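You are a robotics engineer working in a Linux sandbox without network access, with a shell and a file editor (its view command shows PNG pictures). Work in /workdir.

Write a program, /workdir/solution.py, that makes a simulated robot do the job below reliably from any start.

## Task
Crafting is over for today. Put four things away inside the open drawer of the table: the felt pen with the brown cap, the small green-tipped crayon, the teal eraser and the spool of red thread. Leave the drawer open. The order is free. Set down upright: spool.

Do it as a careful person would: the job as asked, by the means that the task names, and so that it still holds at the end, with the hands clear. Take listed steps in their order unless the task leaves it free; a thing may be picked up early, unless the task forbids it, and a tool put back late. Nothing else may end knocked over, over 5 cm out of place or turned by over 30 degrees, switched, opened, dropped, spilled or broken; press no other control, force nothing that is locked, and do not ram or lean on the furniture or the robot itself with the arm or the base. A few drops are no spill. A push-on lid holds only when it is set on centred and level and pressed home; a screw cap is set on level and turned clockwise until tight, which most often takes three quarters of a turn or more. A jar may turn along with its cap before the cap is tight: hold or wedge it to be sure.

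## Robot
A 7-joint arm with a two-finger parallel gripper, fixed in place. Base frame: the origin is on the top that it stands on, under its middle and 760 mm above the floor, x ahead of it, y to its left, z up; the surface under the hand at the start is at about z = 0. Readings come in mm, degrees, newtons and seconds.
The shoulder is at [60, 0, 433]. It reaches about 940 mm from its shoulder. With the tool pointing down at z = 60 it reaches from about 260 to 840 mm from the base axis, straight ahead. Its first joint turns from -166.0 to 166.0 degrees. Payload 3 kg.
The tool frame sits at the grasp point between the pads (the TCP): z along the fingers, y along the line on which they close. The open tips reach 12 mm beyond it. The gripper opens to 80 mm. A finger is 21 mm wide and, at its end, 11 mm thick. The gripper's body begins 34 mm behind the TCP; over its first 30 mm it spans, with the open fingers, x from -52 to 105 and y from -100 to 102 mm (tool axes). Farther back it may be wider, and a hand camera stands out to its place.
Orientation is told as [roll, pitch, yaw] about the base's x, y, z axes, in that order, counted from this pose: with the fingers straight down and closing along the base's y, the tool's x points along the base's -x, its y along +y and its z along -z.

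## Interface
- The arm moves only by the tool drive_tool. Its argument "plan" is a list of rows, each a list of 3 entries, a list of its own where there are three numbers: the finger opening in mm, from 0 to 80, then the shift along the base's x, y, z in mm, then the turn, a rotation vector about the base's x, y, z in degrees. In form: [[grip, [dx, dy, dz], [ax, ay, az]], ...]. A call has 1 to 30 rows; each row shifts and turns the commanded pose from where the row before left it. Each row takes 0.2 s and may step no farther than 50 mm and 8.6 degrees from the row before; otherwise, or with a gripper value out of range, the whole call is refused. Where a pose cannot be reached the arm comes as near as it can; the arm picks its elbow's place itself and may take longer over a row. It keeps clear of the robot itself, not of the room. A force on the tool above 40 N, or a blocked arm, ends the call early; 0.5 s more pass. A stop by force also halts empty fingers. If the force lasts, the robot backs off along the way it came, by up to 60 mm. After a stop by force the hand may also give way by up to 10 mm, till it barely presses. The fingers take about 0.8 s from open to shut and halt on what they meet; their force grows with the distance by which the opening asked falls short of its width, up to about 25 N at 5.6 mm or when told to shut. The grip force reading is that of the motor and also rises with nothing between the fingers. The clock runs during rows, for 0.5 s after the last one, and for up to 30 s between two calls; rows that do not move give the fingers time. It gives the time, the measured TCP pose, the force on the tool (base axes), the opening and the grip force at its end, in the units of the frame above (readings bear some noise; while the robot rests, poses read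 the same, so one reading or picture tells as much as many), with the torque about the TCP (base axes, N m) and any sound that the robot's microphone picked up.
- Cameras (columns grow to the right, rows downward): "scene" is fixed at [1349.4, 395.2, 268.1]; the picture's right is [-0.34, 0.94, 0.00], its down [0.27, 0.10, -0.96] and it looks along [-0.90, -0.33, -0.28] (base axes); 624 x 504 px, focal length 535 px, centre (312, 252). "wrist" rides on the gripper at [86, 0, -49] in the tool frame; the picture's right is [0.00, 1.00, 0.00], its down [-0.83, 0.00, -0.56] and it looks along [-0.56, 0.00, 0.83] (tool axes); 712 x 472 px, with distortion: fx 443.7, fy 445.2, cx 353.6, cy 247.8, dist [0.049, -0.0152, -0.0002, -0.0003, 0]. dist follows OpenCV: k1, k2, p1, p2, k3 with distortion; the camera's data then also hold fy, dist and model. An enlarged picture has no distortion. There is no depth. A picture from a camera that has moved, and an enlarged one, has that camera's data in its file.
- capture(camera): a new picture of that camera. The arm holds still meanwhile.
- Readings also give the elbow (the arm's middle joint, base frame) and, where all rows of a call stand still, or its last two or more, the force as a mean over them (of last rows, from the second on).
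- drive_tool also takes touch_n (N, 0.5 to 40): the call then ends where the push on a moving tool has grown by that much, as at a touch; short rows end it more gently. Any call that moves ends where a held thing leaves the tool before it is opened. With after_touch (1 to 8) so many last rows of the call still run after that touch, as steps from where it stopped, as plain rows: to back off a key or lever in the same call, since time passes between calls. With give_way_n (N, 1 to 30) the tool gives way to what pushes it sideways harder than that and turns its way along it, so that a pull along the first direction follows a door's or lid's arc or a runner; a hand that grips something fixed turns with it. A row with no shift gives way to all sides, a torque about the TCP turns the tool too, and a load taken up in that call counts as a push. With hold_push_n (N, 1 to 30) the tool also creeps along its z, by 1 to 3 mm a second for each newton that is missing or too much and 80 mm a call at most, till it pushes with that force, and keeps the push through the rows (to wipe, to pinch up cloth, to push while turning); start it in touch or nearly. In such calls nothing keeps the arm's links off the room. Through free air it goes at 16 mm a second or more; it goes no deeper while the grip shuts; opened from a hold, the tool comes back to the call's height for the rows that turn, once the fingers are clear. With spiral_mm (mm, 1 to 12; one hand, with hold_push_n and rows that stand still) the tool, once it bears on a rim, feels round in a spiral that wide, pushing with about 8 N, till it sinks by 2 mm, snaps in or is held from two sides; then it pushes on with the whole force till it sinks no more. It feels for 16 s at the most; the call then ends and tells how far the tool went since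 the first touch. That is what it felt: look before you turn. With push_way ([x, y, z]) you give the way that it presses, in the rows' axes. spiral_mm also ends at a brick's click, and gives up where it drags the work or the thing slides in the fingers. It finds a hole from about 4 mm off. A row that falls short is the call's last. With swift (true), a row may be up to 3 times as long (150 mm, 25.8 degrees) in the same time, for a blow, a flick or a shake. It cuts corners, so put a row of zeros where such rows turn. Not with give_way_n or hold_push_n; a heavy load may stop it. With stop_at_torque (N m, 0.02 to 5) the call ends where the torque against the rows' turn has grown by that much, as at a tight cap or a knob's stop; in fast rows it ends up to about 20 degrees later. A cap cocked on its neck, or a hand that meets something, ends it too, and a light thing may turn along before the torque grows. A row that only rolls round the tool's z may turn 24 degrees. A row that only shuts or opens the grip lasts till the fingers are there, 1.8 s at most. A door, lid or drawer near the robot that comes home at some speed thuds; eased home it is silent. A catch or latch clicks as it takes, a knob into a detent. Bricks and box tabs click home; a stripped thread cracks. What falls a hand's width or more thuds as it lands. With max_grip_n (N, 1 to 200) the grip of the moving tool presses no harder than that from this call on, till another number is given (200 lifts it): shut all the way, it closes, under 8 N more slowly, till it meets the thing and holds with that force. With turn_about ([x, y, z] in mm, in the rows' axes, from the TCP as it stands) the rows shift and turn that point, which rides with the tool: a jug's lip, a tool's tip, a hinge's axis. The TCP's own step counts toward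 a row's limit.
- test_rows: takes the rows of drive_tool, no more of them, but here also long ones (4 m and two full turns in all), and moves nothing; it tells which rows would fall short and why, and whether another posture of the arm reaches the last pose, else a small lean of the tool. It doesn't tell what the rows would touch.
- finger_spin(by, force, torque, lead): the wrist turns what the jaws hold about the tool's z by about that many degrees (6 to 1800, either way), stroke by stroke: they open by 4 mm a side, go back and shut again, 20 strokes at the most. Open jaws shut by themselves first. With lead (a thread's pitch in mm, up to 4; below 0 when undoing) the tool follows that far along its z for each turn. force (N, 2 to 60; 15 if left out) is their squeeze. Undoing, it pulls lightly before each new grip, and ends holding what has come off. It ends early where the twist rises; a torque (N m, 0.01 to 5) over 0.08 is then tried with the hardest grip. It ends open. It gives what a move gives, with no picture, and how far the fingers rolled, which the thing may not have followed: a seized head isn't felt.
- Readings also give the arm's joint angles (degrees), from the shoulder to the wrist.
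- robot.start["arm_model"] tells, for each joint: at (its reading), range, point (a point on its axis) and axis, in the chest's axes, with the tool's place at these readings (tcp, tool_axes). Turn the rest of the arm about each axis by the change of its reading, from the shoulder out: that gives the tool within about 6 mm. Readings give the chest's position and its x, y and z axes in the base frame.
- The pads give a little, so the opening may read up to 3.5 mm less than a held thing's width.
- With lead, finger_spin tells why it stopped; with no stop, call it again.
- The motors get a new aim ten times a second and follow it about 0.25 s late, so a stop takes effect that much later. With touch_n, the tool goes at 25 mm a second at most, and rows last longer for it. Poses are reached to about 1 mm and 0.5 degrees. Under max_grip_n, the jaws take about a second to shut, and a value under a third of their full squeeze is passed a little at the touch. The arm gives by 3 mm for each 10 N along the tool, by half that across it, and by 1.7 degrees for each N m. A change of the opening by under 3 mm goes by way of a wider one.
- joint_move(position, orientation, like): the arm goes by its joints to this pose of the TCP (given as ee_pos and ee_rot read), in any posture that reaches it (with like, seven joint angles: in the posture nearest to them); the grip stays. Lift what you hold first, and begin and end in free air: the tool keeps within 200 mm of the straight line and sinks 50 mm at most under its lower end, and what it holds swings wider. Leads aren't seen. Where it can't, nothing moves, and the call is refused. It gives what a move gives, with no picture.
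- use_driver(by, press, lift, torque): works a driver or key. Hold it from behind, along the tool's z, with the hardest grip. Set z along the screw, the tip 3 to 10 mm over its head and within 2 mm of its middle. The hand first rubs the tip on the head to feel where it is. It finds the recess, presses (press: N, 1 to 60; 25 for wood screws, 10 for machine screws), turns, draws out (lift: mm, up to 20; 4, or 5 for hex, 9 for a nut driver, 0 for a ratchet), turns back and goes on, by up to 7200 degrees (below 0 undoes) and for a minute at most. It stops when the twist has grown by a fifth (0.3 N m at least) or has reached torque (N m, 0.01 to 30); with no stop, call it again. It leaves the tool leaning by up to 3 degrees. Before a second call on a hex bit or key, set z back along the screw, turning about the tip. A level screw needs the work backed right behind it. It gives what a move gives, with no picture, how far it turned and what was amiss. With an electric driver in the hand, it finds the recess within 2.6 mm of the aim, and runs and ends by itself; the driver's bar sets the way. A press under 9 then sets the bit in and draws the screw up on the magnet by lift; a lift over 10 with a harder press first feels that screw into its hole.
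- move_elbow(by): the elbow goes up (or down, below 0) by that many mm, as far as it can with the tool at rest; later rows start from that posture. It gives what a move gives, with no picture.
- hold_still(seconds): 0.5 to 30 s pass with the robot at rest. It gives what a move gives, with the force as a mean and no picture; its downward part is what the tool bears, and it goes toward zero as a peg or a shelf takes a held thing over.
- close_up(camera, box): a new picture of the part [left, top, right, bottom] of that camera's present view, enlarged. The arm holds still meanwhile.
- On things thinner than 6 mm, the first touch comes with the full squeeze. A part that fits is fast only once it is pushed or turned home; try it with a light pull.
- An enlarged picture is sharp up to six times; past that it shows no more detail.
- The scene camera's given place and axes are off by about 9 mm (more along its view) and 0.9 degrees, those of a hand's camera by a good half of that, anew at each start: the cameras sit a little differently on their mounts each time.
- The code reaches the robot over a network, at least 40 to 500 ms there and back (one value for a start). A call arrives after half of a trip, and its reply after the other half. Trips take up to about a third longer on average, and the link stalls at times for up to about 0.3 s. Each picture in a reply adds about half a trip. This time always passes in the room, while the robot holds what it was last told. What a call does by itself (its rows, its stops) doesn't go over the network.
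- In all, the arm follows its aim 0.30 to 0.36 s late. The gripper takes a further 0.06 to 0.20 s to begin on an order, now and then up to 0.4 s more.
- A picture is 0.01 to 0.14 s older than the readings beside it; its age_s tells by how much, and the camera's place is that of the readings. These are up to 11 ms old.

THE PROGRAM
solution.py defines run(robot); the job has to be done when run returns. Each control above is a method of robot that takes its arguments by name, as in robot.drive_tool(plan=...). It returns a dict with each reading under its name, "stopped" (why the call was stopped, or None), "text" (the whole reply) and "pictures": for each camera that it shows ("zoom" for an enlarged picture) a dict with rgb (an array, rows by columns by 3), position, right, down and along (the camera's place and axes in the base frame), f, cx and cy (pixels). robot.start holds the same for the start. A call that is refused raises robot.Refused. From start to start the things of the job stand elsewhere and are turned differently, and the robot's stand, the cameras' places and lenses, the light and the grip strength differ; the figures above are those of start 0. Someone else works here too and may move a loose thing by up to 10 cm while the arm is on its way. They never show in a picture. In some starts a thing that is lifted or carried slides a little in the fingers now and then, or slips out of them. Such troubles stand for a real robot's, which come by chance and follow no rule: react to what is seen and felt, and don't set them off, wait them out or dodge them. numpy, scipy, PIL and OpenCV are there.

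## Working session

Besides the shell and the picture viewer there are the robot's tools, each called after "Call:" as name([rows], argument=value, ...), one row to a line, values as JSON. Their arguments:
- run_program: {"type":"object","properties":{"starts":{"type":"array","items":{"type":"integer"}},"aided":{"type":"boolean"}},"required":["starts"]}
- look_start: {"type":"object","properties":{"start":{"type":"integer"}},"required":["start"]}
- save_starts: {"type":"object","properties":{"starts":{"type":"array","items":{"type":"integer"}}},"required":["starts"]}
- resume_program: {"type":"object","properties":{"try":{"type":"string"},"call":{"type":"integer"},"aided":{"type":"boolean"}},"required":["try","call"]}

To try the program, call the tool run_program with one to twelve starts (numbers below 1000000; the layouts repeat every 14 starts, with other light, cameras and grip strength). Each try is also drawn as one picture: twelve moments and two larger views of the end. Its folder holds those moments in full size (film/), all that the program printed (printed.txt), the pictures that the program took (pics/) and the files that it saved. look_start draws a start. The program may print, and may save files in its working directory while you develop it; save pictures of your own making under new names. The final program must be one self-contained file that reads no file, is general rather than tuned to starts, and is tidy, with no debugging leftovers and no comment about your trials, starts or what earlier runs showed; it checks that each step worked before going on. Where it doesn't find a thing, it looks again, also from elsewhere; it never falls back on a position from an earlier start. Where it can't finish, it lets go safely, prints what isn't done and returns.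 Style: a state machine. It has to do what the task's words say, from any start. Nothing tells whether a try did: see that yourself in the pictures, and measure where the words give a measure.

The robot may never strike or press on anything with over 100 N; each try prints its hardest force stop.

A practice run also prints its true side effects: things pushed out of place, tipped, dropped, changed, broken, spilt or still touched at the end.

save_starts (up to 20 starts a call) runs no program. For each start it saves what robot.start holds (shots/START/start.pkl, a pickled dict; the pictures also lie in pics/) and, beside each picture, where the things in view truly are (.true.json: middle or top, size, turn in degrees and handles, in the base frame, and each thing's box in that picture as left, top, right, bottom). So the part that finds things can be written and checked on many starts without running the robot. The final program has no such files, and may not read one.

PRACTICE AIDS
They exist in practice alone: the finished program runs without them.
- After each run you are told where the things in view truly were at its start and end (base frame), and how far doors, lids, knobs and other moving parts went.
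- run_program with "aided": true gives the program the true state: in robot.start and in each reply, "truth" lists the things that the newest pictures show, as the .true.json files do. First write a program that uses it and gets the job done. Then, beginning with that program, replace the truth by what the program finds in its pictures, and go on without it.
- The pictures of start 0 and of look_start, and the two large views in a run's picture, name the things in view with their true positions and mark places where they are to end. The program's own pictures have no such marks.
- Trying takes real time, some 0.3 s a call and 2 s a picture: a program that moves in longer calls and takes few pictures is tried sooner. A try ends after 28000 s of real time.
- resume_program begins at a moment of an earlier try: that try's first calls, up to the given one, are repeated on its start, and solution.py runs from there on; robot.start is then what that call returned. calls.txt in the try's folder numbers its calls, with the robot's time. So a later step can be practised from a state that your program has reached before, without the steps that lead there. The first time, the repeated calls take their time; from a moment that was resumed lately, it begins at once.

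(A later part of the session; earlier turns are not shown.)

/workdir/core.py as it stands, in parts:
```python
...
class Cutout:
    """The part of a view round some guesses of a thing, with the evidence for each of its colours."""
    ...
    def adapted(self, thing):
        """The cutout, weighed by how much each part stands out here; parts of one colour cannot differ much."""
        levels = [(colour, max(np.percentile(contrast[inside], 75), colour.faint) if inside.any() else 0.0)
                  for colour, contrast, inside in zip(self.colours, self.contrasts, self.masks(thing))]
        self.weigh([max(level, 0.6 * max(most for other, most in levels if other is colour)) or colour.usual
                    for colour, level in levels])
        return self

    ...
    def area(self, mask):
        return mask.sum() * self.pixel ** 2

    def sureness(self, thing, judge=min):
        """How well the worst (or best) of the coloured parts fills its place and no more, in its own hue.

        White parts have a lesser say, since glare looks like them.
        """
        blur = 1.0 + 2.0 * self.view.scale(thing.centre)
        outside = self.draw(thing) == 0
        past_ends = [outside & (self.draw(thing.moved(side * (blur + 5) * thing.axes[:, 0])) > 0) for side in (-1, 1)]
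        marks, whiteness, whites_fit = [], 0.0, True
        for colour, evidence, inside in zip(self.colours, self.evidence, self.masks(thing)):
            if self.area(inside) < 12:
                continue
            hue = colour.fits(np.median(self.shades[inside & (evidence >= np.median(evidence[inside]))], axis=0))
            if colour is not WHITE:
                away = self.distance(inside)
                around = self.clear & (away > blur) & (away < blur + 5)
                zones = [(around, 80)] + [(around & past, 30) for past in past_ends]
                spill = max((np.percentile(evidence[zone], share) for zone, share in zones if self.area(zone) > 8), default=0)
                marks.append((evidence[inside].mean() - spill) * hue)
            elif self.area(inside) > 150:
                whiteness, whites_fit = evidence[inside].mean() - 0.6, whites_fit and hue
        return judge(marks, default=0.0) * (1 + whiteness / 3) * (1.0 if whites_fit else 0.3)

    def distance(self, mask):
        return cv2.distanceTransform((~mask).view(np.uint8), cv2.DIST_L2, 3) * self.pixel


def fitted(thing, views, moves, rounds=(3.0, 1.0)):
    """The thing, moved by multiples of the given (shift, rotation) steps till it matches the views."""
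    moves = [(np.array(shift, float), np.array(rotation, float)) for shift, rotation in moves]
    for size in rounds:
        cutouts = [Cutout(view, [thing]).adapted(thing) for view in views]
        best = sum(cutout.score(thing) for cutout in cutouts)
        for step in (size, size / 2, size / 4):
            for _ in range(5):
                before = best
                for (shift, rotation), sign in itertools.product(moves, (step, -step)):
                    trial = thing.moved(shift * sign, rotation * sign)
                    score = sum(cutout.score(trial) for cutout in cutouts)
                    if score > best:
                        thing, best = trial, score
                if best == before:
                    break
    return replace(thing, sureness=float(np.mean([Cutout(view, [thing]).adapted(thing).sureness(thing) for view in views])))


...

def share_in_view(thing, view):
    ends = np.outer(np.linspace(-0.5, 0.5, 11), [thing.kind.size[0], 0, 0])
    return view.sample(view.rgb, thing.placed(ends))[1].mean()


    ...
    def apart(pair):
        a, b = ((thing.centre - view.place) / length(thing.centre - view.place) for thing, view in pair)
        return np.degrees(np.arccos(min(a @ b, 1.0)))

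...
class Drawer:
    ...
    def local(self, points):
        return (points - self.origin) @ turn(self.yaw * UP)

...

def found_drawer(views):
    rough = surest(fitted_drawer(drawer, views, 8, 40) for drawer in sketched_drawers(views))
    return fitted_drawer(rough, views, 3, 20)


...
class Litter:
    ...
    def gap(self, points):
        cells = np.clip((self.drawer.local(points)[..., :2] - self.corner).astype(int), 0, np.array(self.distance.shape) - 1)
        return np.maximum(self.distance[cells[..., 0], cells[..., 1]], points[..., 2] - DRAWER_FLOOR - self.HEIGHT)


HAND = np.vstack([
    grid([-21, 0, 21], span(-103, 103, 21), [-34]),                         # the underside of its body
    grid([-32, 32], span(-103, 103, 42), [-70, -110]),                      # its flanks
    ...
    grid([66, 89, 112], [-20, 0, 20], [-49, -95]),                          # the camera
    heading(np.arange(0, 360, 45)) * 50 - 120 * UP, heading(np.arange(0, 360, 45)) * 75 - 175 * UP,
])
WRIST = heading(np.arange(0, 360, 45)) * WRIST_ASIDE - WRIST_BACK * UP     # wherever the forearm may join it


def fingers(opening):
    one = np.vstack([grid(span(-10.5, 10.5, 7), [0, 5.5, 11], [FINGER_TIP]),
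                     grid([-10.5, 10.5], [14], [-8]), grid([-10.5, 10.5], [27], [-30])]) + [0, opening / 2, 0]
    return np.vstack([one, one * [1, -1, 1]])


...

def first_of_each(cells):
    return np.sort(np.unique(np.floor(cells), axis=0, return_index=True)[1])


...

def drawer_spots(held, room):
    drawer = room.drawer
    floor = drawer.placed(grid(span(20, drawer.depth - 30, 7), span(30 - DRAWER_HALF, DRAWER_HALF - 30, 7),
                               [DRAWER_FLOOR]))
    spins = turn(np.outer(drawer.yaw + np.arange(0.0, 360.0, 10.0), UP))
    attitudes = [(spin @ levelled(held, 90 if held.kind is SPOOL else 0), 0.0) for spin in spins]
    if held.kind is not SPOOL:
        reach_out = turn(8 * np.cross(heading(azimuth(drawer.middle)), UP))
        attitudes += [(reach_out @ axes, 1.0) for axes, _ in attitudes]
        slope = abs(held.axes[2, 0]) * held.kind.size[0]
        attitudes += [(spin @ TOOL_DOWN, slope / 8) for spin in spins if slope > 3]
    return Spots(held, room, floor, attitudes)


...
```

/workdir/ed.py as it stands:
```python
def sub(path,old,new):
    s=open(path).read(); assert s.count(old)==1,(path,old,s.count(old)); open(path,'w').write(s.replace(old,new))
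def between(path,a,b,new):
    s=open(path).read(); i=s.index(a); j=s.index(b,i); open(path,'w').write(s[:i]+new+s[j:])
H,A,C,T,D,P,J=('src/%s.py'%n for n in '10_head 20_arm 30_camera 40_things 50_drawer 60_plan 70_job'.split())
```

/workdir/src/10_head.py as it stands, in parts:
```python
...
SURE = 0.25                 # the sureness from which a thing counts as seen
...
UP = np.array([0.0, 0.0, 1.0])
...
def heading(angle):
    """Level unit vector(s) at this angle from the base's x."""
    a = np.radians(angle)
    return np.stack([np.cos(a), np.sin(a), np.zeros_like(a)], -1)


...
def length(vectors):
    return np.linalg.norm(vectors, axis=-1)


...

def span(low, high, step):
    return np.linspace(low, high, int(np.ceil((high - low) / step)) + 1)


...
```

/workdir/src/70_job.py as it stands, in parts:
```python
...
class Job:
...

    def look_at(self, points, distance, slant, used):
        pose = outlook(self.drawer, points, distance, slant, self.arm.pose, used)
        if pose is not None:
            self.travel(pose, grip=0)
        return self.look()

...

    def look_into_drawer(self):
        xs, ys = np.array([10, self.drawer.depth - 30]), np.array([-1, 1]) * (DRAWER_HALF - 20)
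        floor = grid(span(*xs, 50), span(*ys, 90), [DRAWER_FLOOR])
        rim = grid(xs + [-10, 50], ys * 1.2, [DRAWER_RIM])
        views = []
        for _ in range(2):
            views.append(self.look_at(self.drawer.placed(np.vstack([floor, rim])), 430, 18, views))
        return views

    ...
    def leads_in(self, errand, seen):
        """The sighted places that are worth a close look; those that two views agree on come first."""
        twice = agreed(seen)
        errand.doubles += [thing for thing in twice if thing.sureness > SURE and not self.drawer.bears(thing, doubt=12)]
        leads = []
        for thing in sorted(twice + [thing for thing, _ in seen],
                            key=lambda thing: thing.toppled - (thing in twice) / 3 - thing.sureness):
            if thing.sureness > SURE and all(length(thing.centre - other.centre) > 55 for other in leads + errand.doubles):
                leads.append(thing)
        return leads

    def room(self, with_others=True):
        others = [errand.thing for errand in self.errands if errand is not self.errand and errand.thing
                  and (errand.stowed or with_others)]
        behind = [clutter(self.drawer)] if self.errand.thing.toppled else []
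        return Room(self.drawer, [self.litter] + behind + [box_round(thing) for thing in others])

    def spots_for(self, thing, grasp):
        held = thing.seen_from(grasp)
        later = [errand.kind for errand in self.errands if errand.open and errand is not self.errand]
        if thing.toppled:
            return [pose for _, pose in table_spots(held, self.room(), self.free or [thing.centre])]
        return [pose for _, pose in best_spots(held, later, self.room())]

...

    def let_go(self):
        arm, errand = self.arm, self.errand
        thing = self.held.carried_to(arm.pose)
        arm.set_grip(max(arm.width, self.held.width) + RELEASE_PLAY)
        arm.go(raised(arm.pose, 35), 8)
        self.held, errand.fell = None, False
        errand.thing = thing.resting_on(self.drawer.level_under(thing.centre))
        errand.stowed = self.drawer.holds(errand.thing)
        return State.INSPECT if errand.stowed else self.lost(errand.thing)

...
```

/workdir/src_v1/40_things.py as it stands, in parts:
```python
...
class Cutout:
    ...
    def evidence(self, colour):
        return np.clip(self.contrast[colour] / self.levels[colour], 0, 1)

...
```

```bash
cd /workdir && python3 - <<'E'
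from ed import *
sub(T,'''                spill = max((np.percentile(evidence[zone], share) for zone, share in zones if self.area(zone) > 8), default=0)
                marks.append((evidence[inside].mean() - spill) * hue)''','''                spills = [np.percentile(evidence[zone], share) for zone, share in zones if self.area(zone) > 8]
                marks.append((evidence[inside].mean() - max(spills, default=0)) * hue)''')
sub(T,'''    return replace(thing, sureness=float(np.mean([Cutout(view, [thing]).adapted(thing).sureness(thing) for view in views])))''','''    marks = [Cutout(view, [thing]).adapted(thing).sureness(thing) for view in views]
    return replace(thing, sureness=float(np.mean(marks)))''')
sub(P,'''        cells = np.clip((self.drawer.local(points)[..., :2] - self.corner).astype(int), 0, np.array(self.distance.shape) - 1)
''','''        last = np.array(self.distance.shape) - 1
        cells = np.clip((self.drawer.local(points)[..., :2] - self.corner).astype(int), 0, last)
''')
sub(J,'''            if thing.sureness > SURE and all(length(thing.centre - other.centre) > 55 for other in leads + errand.doubles):
''','''            new = all(length(thing.centre - other.centre) > 55 for other in leads + errand.doubles)
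            if new and thing.sureness > SURE:
''')
sub(P,'''HAND = np.vstack([
''','''# Points on the hand, in tool axes
HAND = np.vstack([
''')
sub(P,'''    heading(np.arange(0, 360, 45)) * 50 - 120 * UP, heading(np.arange(0, 360, 45)) * 75 - 175 * UP,
])''','''    heading(np.arange(0, 360, 45)) * 50 - 120 * UP,                         # the flange
    heading(np.arange(0, 360, 45)) * 75 - 175 * UP,                         # the last link
])''')
sub(P,'WRIST_BACK * UP     # wherever','WRIST_BACK * UP      # wherever')
sub(P,'''def fingers(opening):
''','''def fingers(opening):
    """Points on both fingers, in tool axes."""
''')
sub(P,'''def first_of_each(cells):
''','''def first_of_each(cells):
    """The numbers of the first rows that fall into each unit cell."""
''')
sub(P,'''def drawer_spots(held, room):
''','''def drawer_spots(held, room):
    """All the ways of setting the held thing on the drawer's floor."""
''')
sub(J,'''    def let_go(self):
''','''    def let_go(self):
        """Opens the fingers a little and lifts them off the thing."""
''')
sub(J,'''    def room(self, with_others=True):
''','''    def room(self, with_others=True):
        """What is in the way of the present errand, with or without the things still to be put away."""
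''')
sub(J,'''    def spots_for(self, thing, grasp):
''','''    def spots_for(self, thing, grasp):
        """Where to set the thing down from this grasp: in the drawer or, if it has toppled, on the table."""
''')
sub(J,'''    def look_into_drawer(self):
''','''    def look_into_drawer(self):
        """Two views of the whole drawer, from well apart."""
''')
sub(J,'''    def look_at(self, points, distance, slant, used):
''','''    def look_at(self, points, distance, slant, used):
        """A view of the points from about this distance and slant, from elsewhere than the views used."""
''')
sub(D,'''def found_drawer(views):
''','''def found_drawer(views):
    """The best of the sketched drawers, fitted."""
''')
sub(T,'''def share_in_view(thing, view):
''','''def share_in_view(thing, view):
    """How much of the thing's length is in the picture and not behind the fingers."""
''')
sub(H,'''def span(low, high, step):
''','''def span(low, high, step):
    """Even values from low to high, no more than a step apart."""
''')
E
sed -n '/    def approach/,/    def grip/p' src/70_job.py; sed -n 1,48p src/10_head.py
```

```text
    def approach(self):
        """Plans the grip and where to set the thing down, and takes the open hand close over it."""
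        errand, thing, arm = self.errand, self.errand.thing, self.arm
        if thing.toppled or arm.twisted:
            self.untwist()
        options = [option for option in grasps(thing, self.room(), arm.pose) if errand.allows(option[1])]
        if not errand.deferred and any(other.open for other in self.errands if other is not errand):
            alone = grasps(thing, self.room(with_others=False), arm.pose)
            if alone and (not options or options[0][0] > alone[0][0] + 1.0):
                errand.deferred, errand.leads = True, [thing]
                self.errands.sort(key=lambda other: other is errand)
                return State.CHOOSE
        if thing.toppled and options:
            options = with_table_spots(options, thing, self.room(), self.free or [thing.centre])
        errand.tries += 1
        self.spots = []
        for _, self.grasp in options[:60]:
            hover = brought_in_reach(withdrawn(self.grasp, 70))
            above = brought_in_reach(at_least(hover, LOOKING_HEIGHT))
            if arm.can_follow(np.vstack([swept(arm.pose, above, 60, 20), hover, self.grasp])):
                self.spots = self.spots_for(thing, self.grasp)
            if self.spots:
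                break
        if not self.spots or errand.tries > MOST_TRIES:
            errand.leads = [thing]
            self.untwist()
            return State.CHOOSE
        if not (self.travel(above, thing.seen_from(self.grasp).width + GRIP_PLAY) and arm.go(hover, 10, touch=3)):
            return self.missed()
        now = self.checked(thing, leeway=[7, 7, 7])
        if now is None:
            return self.missed()
        errand.thing = now
        swing = turn(wrapped(bearing(now.axes[:, 1]) - bearing(thing.axes[:, 1])) * UP)
        self.grasp = pose_of(now.centre + swing @ (self.grasp[:3] - thing.centre), swing @ attitude(self.grasp))
        return State.GRIP

    def grip(self):
"""Put the felt pen, the green crayon, the eraser and the spool away in the open drawer.

The hand camera surveys the table, calibrates itself on what it sees and finds the drawer
and the things by fitting their shapes. A state machine then moves one thing at a time,
looks after every step, and ends with a look into the drawer.

Lengths are in mm and angles in degrees. A hand pose is [x, y, z, yaw, tilt x, tilt y].
"""
import itertools
from dataclasses import dataclass, field, replace
from enum import Enum, auto
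from functools import cached_property

import cv2
import numpy as np
from scipy.optimize import least_squares
from scipy.spatial.transform import Rotation

# The robot
TOOL_DOWN = np.diag([-1.0, 1.0, -1.0])
SHOULDER = np.array([60.0, 0.0, 433.0])
UPPER_ARM, FOREARM, FOREARM_KINK = 326.6, 392.8, 12.1
WRIST_BACK, WRIST_ASIDE, WRIST_RADIUS = 207.0, 88.0, 60.0
STRETCH = (210.0, 712.0)    # from the shoulder to the wrist
COLUMN = 115.0              # how near the wrist can come to the first axis
ROLL = (-108.0, 198.0)
FINGER_TIP = 12.0
CAMERA_AT = np.array([86.0, 0.0, -49.0])
CAMERA_AXES = np.array([[0.0, -0.827, -0.562], [1.0, 0.0, 0.0], [0.0, -0.562, 0.827]])

# The furniture
DRAWER_FLOOR, DRAWER_RIM, PANEL_TOP = -113.0, -40.0, -30.0
DRAWER_HALF, WALL, PANEL, ROUNDING = 195.0, 10.0, 19.0, 2.0

# The way of working
LOOKING_HEIGHT = 125.0      # the hand travels and looks from no lower than this
CLUTTER_HEIGHT = 180.0      # and from no lower than this behind the table's front strip
FRONT_STRIP, BACK_LIMIT = 260.0, 500.0      # from the table's edge; the hand looks from no farther back
CARRYING_HEIGHT = 60.0      # of a carried thing's underside, over the table
TIP_GAP = 1.2               # between the finger tips and the surface while they shut
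GRIP_PLAY = 18.0            # by which the fingers are wider than the thing on the way to it
RELEASE_PLAY = 10.0         # by which they open to let go
MOST_SLIDE = 21.0           # by which a held thing may touch down sooner than planned
STEEP_PITCHES = (-28, 50)   # the hand's steepest leans over a flat surface
RIGHTS_ITSELF = 12.0        # a tilt from which the spool settles upright when let go
DETOUR = 10.0               # the cost of a grip that only shifts the toppled spool to a better place
SURE = 0.25                 # the sureness from which a thing counts as seen
MOST_TRIES, MOST_SEARCHES, MOST_REFUSALS, MOST_STEPS = 14, 3, 4, 400
```

```bash
cd /workdir && ls && wc -l src/*.py && cat build.sh && awk 'length>120 {print FILENAME": "FNR}' src/[0-9]*.py
```

```text
V0.pkl
__pycache__
build.sh
calib0.py
chk.py
core.py
data.py
dbg.py
det.pkl
det_e.pkl
det_old.pkl
ed.py
evaldet.py
evaldet_e.py
evaldrawer.py
evaldrawer2.py
evalgrasp.py
evalplan.py
evalspool.py
geo.py
hook_drop.py
hook_near.py
hook_table.py
last.py
mont.py
mounts.pkl
pics
probe_head.py
probe_near.py
probe_tail.py
runs
shots
showdet.py
simright.py
solution.py
src
src_v1
start0
tr.sh
tr2.sh
viz
  181 src/10_head.py
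   84 src/20_arm.py
  146 src/30_camera.py
  349 src/40_things.py
  127 src/50_drawer.py
  327 src/60_plan.py
  427 src/70_job.py
   40 src/collect.py
   67 src/tail.py
 1748 total
#!/bin/bash
cd /workdir; cat src/[0-9][0-9]_*.py > core.py
if [ "$1" = dev ]; then cat core.py src/tail.py $2 > solution.py; fi
if [ "$1" = final ]; then cp core.py solution.py; fi
python3 -m py_compile core.py
```

```bash
cd /workdir && cat src/10_head.py src/20_arm.py src/30_camera.py
```

```text
"""Put the felt pen, the green crayon, the eraser and the spool away in the open drawer.

The hand camera surveys the table, calibrates itself on what it sees and finds the drawer
and the things by fitting their shapes. A state machine then moves one thing at a time,
looks after every step, and ends with a look into the drawer.

Lengths are in mm and angles in degrees. A hand pose is [x, y, z, yaw, tilt x, tilt y].
"""
import itertools
from dataclasses import dataclass, field, replace
from enum import Enum, auto
from functools import cached_property

import cv2
import numpy as np
from scipy.optimize import least_squares
from scipy.spatial.transform import Rotation

# The robot
TOOL_DOWN = np.diag([-1.0, 1.0, -1.0])
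SHOULDER = np.array([60.0, 0.0, 433.0])
UPPER_ARM, FOREARM, FOREARM_KINK = 326.6, 392.8, 12.1
WRIST_BACK, WRIST_ASIDE, WRIST_RADIUS = 207.0, 88.0, 60.0
STRETCH = (210.0, 712.0)    # from the shoulder to the wrist
COLUMN = 115.0              # how near the wrist can come to the first axis
ROLL = (-108.0, 198.0)
FINGER_TIP = 12.0
CAMERA_AT = np.array([86.0, 0.0, -49.0])
CAMERA_AXES = np.array([[0.0, -0.827, -0.562], [1.0, 0.0, 0.0], [0.0, -0.562, 0.827]])

# The furniture
DRAWER_FLOOR, DRAWER_RIM, PANEL_TOP = -113.0, -40.0, -30.0
DRAWER_HALF, WALL, PANEL, ROUNDING = 195.0, 10.0, 19.0, 2.0

# The way of working
LOOKING_HEIGHT = 125.0      # the hand travels and looks from no lower than this
CLUTTER_HEIGHT = 180.0      # and from no lower than this behind the table's front strip
FRONT_STRIP, BACK_LIMIT = 260.0, 500.0      # from the table's edge; the hand looks from no farther back
CARRYING_HEIGHT = 60.0      # of a carried thing's underside, over the table
TIP_GAP = 1.2               # between the finger tips and the surface while they shut
GRIP_PLAY = 18.0            # by which the fingers are wider than the thing on the way to it
RELEASE_PLAY = 10.0         # by which they open to let go
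MOST_SLIDE = 21.0           # by which a held thing may touch down sooner than planned
STEEP_PITCHES = (-28, 50)   # the hand's steepest leans over a flat surface
RIGHTS_ITSELF = 12.0        # a tilt from which the spool settles upright when let go
DETOUR = 10.0               # the cost of a grip that only shifts the toppled spool to a better place
SURE = 0.25                 # the sureness from which a thing counts as seen
MOST_TRIES, MOST_SEARCHES, MOST_REFUSALS, MOST_STEPS = 14, 3, 4, 400

UP = np.array([0.0, 0.0, 1.0])


# ---------------------------------------------------------------- geometry

def heading(angle):
    """Level unit vector(s) at this angle from the base's x."""
    a = np.radians(angle)
    return np.stack([np.cos(a), np.sin(a), np.zeros_like(a)], -1)


def bearing(vector):
    vector = np.asarray(vector)
    return np.degrees(np.arctan2(vector[..., 1], vector[..., 0]))


def azimuth(point):
    return bearing(np.asarray(point)[..., :2] - SHOULDER[:2])


def wrapped(angle, low=-180.0):
    return (angle - low) % 360.0 + low


def length(vectors):
    return np.linalg.norm(vectors, axis=-1)


def shortfall(value, ample):
    """0 from an ample value on, 1 at none."""
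    return np.maximum(1 - value / ample, 0) ** 2


def turn(rotation_vector):
    return Rotation.from_rotvec(np.asarray(rotation_vector, float), degrees=True).as_matrix()


def grid(*axes):
    """All combinations of the values, one in each row."""
    return np.stack(np.meshgrid(*axes, indexing="ij"), -1).reshape(-1, len(axes)).astype(float)


def span(low, high, step):
    """Even values from low to high, no more than a step apart."""
    return np.linspace(low, high, int(np.ceil((high - low) / step)) + 1)


def attitude(pose):
    """The tool's axes, as columns, for one pose or many."""
    pose = np.asarray(pose, float)
    tilt = np.concatenate([pose[..., 4:6], np.zeros_like(pose[..., :1])], -1)
    return turn(tilt) @ turn(pose[..., 3:4] * UP) @ TOOL_DOWN


def pose_of(position, axes):
    """The pose(s) with this position and these tool axes, the yaw wound as the wrist has it."""
    pivot = np.cross(-UP, axes[..., 2])
    sine = np.maximum(length(pivot), 1e-9)
    tilt = pivot * (np.degrees(np.arctan2(sine, -axes[..., 2, 2])) / sine)[..., None]
    yaw = bearing(-(turn(-tilt) @ axes)[..., 0])
    yaw = azimuth(position) + wrapped(yaw - azimuth(position), sum(ROLL) / 2 - 180)
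    return np.concatenate([position, yaw[..., None], tilt[..., :2]], -1)


def pitched(yaw, pitch):
    """Tool axes; a positive pitch lifts the camera's side."""
    return turn(np.multiply.outer(yaw, UP)) @ turn(np.multiply.outer(pitch, [0, 1, 0])) @ TOOL_DOWN


def raised(pose, by):
    return pose + np.array([0, 0, by, 0, 0, 0])


def withdrawn(pose, by):
    """The pose, moved back along the fingers."""
    return pose - np.append(by * attitude(pose)[:, 2], np.zeros(3))


def at_least(pose, height):
    return raised(pose, max(height - pose[2], 0))


def wrist_of(pose, axes):
    """Where the forearm meets the wrist."""
    along = axes[..., 2]
    hub = pose[..., :3] - WRIST_BACK * along
    inward = SHOULDER - hub
    inward = inward - along * np.sum(inward * along, -1, keepdims=True)
    return hub + WRIST_ASIDE * inward / length(inward)[..., None]


def strain(pose, axes):
    """A cost that grows near the limits of the arm and is infinite beyond them."""
    arm = wrist_of(pose, axes) - SHOULDER
    stretch, aloof, roll = length(arm), length(arm[..., :2]) - COLUMN, pose[..., 3] - azimuth(pose)
    at_wrist = np.arccos(np.clip((stretch ** 2 + FOREARM ** 2 - UPPER_ARM ** 2) / (2 * stretch * FOREARM), -1, 1))
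    lean = np.arcsin(np.sum(axes[..., 2] * heading(azimuth(pose)), -1))
    bend = 90 - FOREARM_KINK + np.degrees(np.arcsin(arm[..., 2] / stretch) - at_wrist + lean)
    margins = np.array([(STRETCH[1] - stretch) / 25, (stretch - STRETCH[0]) / 50, aloof / 40,
                        (roll - ROLL[0]) / 40, (ROLL[1] - roll) / 40, (bend + 60) / 15])
    cost = shortfall(margins, 1).sum(0) + shortfall(bend, 25) / 2
    return np.where((margins.min(0) > 0) & (np.abs(azimuth(pose)) < 125), cost, np.inf)


def brought_in_reach(poses):
    """The poses, shifted towards or away from the robot as far as the arm needs it."""
    poses = np.array(poses, float)
    arm = wrist_of(poses, attitude(poses)) - SHOULDER
    near, far = (np.sqrt(np.maximum(limit ** 2 - arm[..., 2] ** 2, 0)) for limit in STRETCH)
    out = heading(azimuth(poses))
    now = np.sum(arm * out, -1)
    poses[..., :3] += out * (np.clip(now, near, far) - now)[..., None]
    return poses


def straight(a, b, step, turn_step=7.0):
    """Poses along the line from a (left out) to b."""
    count = max(length(b[:3] - a[:3]) / step, (abs(b[3] - a[3]) + length(b[4:] - a[4:])) / turn_step)
    return np.linspace(a, b, int(count) + 2)[1:]


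def swept(a, b, step, turn_step=7.0):
    """Poses from a (left out) to b on a curve round the robot."""
    ends = np.array([a, b])
    angle, radius = azimuth(ends), length(ends[:, :2] - SHOULDER[:2])
    way = length(np.array([np.radians(np.ptp(angle)) * radius.max(), np.ptp(radius), b[2] - a[2]]))
    count = max(way / step, (abs(b[3] - a[3]) + length(b[4:] - a[4:])) / turn_step)
    poses = np.linspace(a, b, int(count) + 2)
    poses[:, :2] = (SHOULDER + heading(np.linspace(*angle, len(poses)))
                    * np.linspace(*radius, len(poses))[:, None])[:, :2]
    poses[:-1] = brought_in_reach(poses[:-1])
    return poses[1:]


# ---------------------------------------------------------------- the arm

class Arm:
    """Moves the hand along poses and keeps the newest readings."""

    def __init__(self, robot):
        self.robot = robot
        self.reading = robot.start
        self.grip = float(np.clip(self.width, 0, 80))

    @property
    def pose(self):
        axes = Rotation.from_euler("xyz", self.reading["ee_rot"], degrees=True).as_matrix()
        return pose_of(np.array(self.reading["ee_pos"], float), axes @ TOOL_DOWN)

    @property
    def width(self):
        return float(self.reading["gripper_width"])

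    @property
    def elbow_astray(self):
        """Whether the elbow has left the upright plane through the shoulder and the hand."""
        return abs(np.cross(heading(azimuth(self.pose)), self.reading["elbow"] - SHOULDER)[2]) > 70

    @property
    def twisted(self):
        return abs(self.reading["joint angles"][2]) > 30

    def plan(self, path):
        """The rows that lead from the first pose through the others."""
        axes = attitude(path)
        turns = Rotation.from_matrix(axes[1:] @ axes[:-1].swapaxes(1, 2)).as_rotvec(degrees=True)
        return [[self.grip, s.tolist(), t.tolist()] for s, t in zip(np.diff(path[:, :3], axis=0), turns)]

    def follow(self, poses, grip=None, touch=None):
        """Goes through the poses. False if the arm was stopped or fell short."""
        if grip is not None:
            self.grip = float(np.clip(grip, 0, 80))
        path = [self.pose]
        for pose in poses:
            path.extend(straight(path[-1], pose, 49.0, 8.4))
        options = {} if touch is None else {"touch_n": touch}
        for first in range(0, len(path) - 1, 30):
            part = np.array(path[first:first + 31])
            self.reading = self.robot.drive_tool(plan=self.plan(part), **options)
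            if self.reading["stopped"] or length(self.pose[:3] - part[-1, :3]) > 8:
                return False
        return True

    def glide(self, poses, grip=None):
        """Follows the poses through free air, and lifts the elbow back whenever it strays."""
        for part in np.array_split(poses, len(poses) // 12 + 1):
            if self.elbow_astray:
                self.reading = self.robot.move_elbow(by=300)
            if not self.follow(part, grip):
                return False
        return True

    def go(self, pose, step, grip=None, touch=None):
        """Goes straight to the pose in rows of this length."""
        return self.follow(straight(self.pose, pose, step), grip, touch)

    def set_grip(self, opening):
        self.follow([self.pose], grip=opening)

    def swing(self, pose):
        """Goes by the joints to the pose, with the elbow up and the arm untwisted."""
        like = np.array(self.robot.start["joint angles"], float)
        like[[0, 2, 4, 6]] = azimuth(pose), 0, 0, azimuth(pose) - pose[3]
        angles = Rotation.from_matrix(attitude(pose) @ TOOL_DOWN).as_euler("xyz", degrees=True)
        try:
            self.reading = self.robot.joint_move(position=pose[:3].tolist(), orientation=angles.tolist(),
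                                                 like=like.tolist())
        except self.robot.Refused:
            return False
        return not self.reading["stopped"]

    def can_follow(self, poses):
        """Asks the robot whether it reaches all of the poses."""
        path = np.vstack([self.pose, poses])
        chosen = np.unique(np.linspace(0, len(path) - 1, 31).round().astype(int))
        return not self.robot.test_rows(plan=self.plan(path[chosen])).get("would fall short")


# ---------------------------------------------------------------- the hand camera

def finger_corners(opening, side):
    """The outline of one finger in tool axes: the corners of its end and of its root."""
    end = grid([-10.5, 10.5], [0, 11], [FINGER_TIP, -8])
    root = grid([-10.5, 10.5], [10, 27], [-34])
    return (np.vstack([end, root]) + [0, opening / 2, 0]) * [1, side, 1]


def shades_of(rgb):
    """log(R/G), log(B/G) and log brightness of each pixel."""
    logs = np.log(rgb.astype(np.float32) + 12)
    return np.dstack([logs[..., 0] - logs[..., 1], logs[..., 2] - logs[..., 1], logs.mean(2)])


class View:
    """One picture of the hand camera, freed of distortion."""

    def __init__(self, picture, opening, camera):
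        self.camera = camera
        self.told_place = np.array(picture["position"], float)
        self.told_axes = np.column_stack([picture[key] for key in ("right", "down", "along")])
        self.focal = np.array([picture["f"], picture.get("fy", picture["f"])], float)
        self.middle = np.array([picture["cx"], picture["cy"]], float)
        self.size = np.array(picture["rgb"].shape[1::-1])
        lens = np.diag([*self.focal, 1.0])
        lens[:2, 2] = self.middle
        distortion = np.array(picture.get("dist", np.zeros(5)), float)
        maps = cv2.initUndistortRectifyMap(lens, distortion, None, lens, tuple(self.size), cv2.CV_32FC1)
        self.rgb = cv2.remap(np.ascontiguousarray(picture["rgb"]), *maps, cv2.INTER_CUBIC,
                             borderMode=cv2.BORDER_REPLICATE)
        self.framed = (maps[0] >= 0) & (maps[0] <= self.size[0] - 1) & (maps[1] >= 0) & (maps[1] <= self.size[1] - 1)
        self.opening = opening
        self.settle()

    def settle(self):
        """Takes over the camera's present calibration and masks the fingers."""
        self.place = self.told_place + self.told_axes @ self.camera.mount[:3]
        self.axes = self.told_axes @ turn(self.camera.mount[3:])
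        fingers = np.zeros(self.framed.shape, np.uint8)
        tool = self.told_axes @ CAMERA_AXES.T
        for side in (-1, 1):
            corners = self.told_place + (finger_corners(self.opening, side) - CAMERA_AT) @ tool.T
            cv2.fillConvexPoly(fingers, cv2.convexHull(self.pixels(corners).astype(np.int32)), 1)
        slack = 15 if self.camera.calibrated else 61
        self.clear = self.framed & (cv2.dilate(fingers, np.ones((slack, slack), np.uint8)) == 0)

    @cached_property
    def edges(self):
        """From 0 to 1, how sharply the colour changes at each pixel."""
        shades = shades_of(cv2.GaussianBlur(self.rgb, (0, 0), 0.9)) * np.float32([2.5, 2.5, 1])
        slopes = np.dstack([cv2.Sobel(shades, -1, *order, scale=0.125) for order in ((1, 0), (0, 1))])
        return np.tanh(length(slopes) / 0.14)

    def pixels(self, points):
        seen = (np.asarray(points, float) - self.place) @ self.axes
        return np.clip(seen[..., :2] / np.maximum(seen[..., 2:], 1.0), -9, 9) * self.focal + self.middle

    def rays(self, pixels):
        flat = (np.asarray(pixels, float) - self.middle) / self.focal
        return np.concatenate([flat, np.ones_like(flat[..., :1])], -1) @ self.axes.T

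    def on_level(self, pixels, height):
        """Where the pixels' rays meet the level plane at this height."""
        rays = self.rays(pixels)
        return self.place + rays * ((height - self.place[2]) / np.minimum(rays[..., 2], -0.05))[..., None]

    def scale(self, point):
        """The size of a pixel at this point."""
        return (point - self.place) @ self.axes[:, 2] / self.focal[0]

    def sample(self, layer, points):
        """The layer's values at the points, and whether each of them is in clear view."""
        at = self.pixels(points).astype(np.float32)
        shape = at.shape[:-1]
        at = at.reshape(-1, shape[-1], 2)
        values = cv2.remap(layer, at, None, cv2.INTER_LINEAR, borderMode=cv2.BORDER_REPLICATE)
        clear = cv2.remap(self.clear.view(np.uint8), at, None, cv2.INTER_NEAREST)
        return values.reshape(shape + layer.shape[2:]), clear.reshape(shape) > 0


class Camera:
    """Takes views, and works out from them how the camera really sits on the hand."""

    MOUNT_DOUBT = np.array([3.0, 3.0, 3.0, 0.35, 0.35, 0.35])

    def __init__(self):
        self.mount = np.zeros(6)
        self.calibrated = False
        self.views, self.marks, self.pairs = [], [], []

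    def learn_from(self, view):
        """Keeps the view for the calibration and pairs its marks with those of earlier views."""
        grey = cv2.cvtColor(view.rgb, cv2.COLOR_RGB2GRAY)
        finder = cv2.SIFT_create(900, contrastThreshold=0.008, enable_precise_upscale=True)
        points, looks = finder.detectAndCompute(grey, view.clear.view(np.uint8))
        if len(points) < 2:
            points, looks = [], np.zeros((0, 128), np.float32)
        flat = (np.array([p.pt for p in points]).reshape(-1, 2) - view.middle) / view.focal
        rays = np.column_stack([flat, np.ones(len(flat))])
        for other, (other_rays, other_looks) in enumerate(self.marks):
            if len(rays) and len(other_rays):
                self.pairs += [(len(self.views), other, *rays[best.queryIdx], *other_rays[best.trainIdx])
                               for best, second in cv2.BFMatcher().knnMatch(looks, other_looks, k=2)
                               if best.distance < 0.75 * second.distance]
        self.views.append(view)
        self.marks.append((rays, looks))

    def calibrate(self):
        """Finds the mount at which the rays of paired marks meet, those on the table at z = 0."""
        places = np.array([view.told_place for view in self.views])
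        axes = np.array([view.told_axes for view in self.views])

        def meeting(mount, pairs):
            ends = []
            for index, rays in ((pairs[:, 0].astype(int), pairs[:, 2:5]), (pairs[:, 1].astype(int), pairs[:, 5:])):
                ways = np.einsum("nij,nj->ni", axes[index] @ turn(mount[3:]), rays)
                ends += [places[index] + axes[index] @ mount[:3], ways / length(ways)[:, None]]
            a, way_a, b, way_b = ends
            normal = np.cross(way_a, way_b)
            sine = length(normal) + 1e-9
            far_a, far_b = (np.sum(np.cross(b - a, way) * normal, 1) / sine ** 2 for way in (way_b, way_a))
            pixel = np.hypot(far_a, far_b) / self.views[0].focal[0]
            height = (a[:, 2] + far_a * way_a[:, 2] + b[:, 2] + far_b * way_b[:, 2]) / 2
            sound = (np.minimum(far_a, far_b) > 110) & (sine > 0.08) & (height > DRAWER_FLOOR - 30)
            return np.sum((b - a) * normal, 1) / sine / pixel, height, sine / pixel, sound

        pairs = np.array(self.pairs).reshape(-1, 8)
        mount = self.mount
        for limit in (12, 4, 2, 1.5):
            miss, height, _, sound = meeting(mount, pairs)
            good = sound & (np.abs(miss) < limit)
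            if good.sum() < 30:
                return
            kept, on_table = pairs[good], (np.abs(height[good]) < 2.0) & (limit < 3)

            def errors(trial):
                miss, height, sharpness, _ = meeting(trial, kept)
                return np.concatenate([miss, 0.5 * (height * sharpness)[on_table], 0.5 * trial / self.MOUNT_DOUBT])

            mount = least_squares(errors, mount, loss="soft_l1", f_scale=0.4, x_scale=self.MOUNT_DOUBT).x
        self.mount, self.calibrated = mount, True
        for view in self.views:
            view.settle()
```

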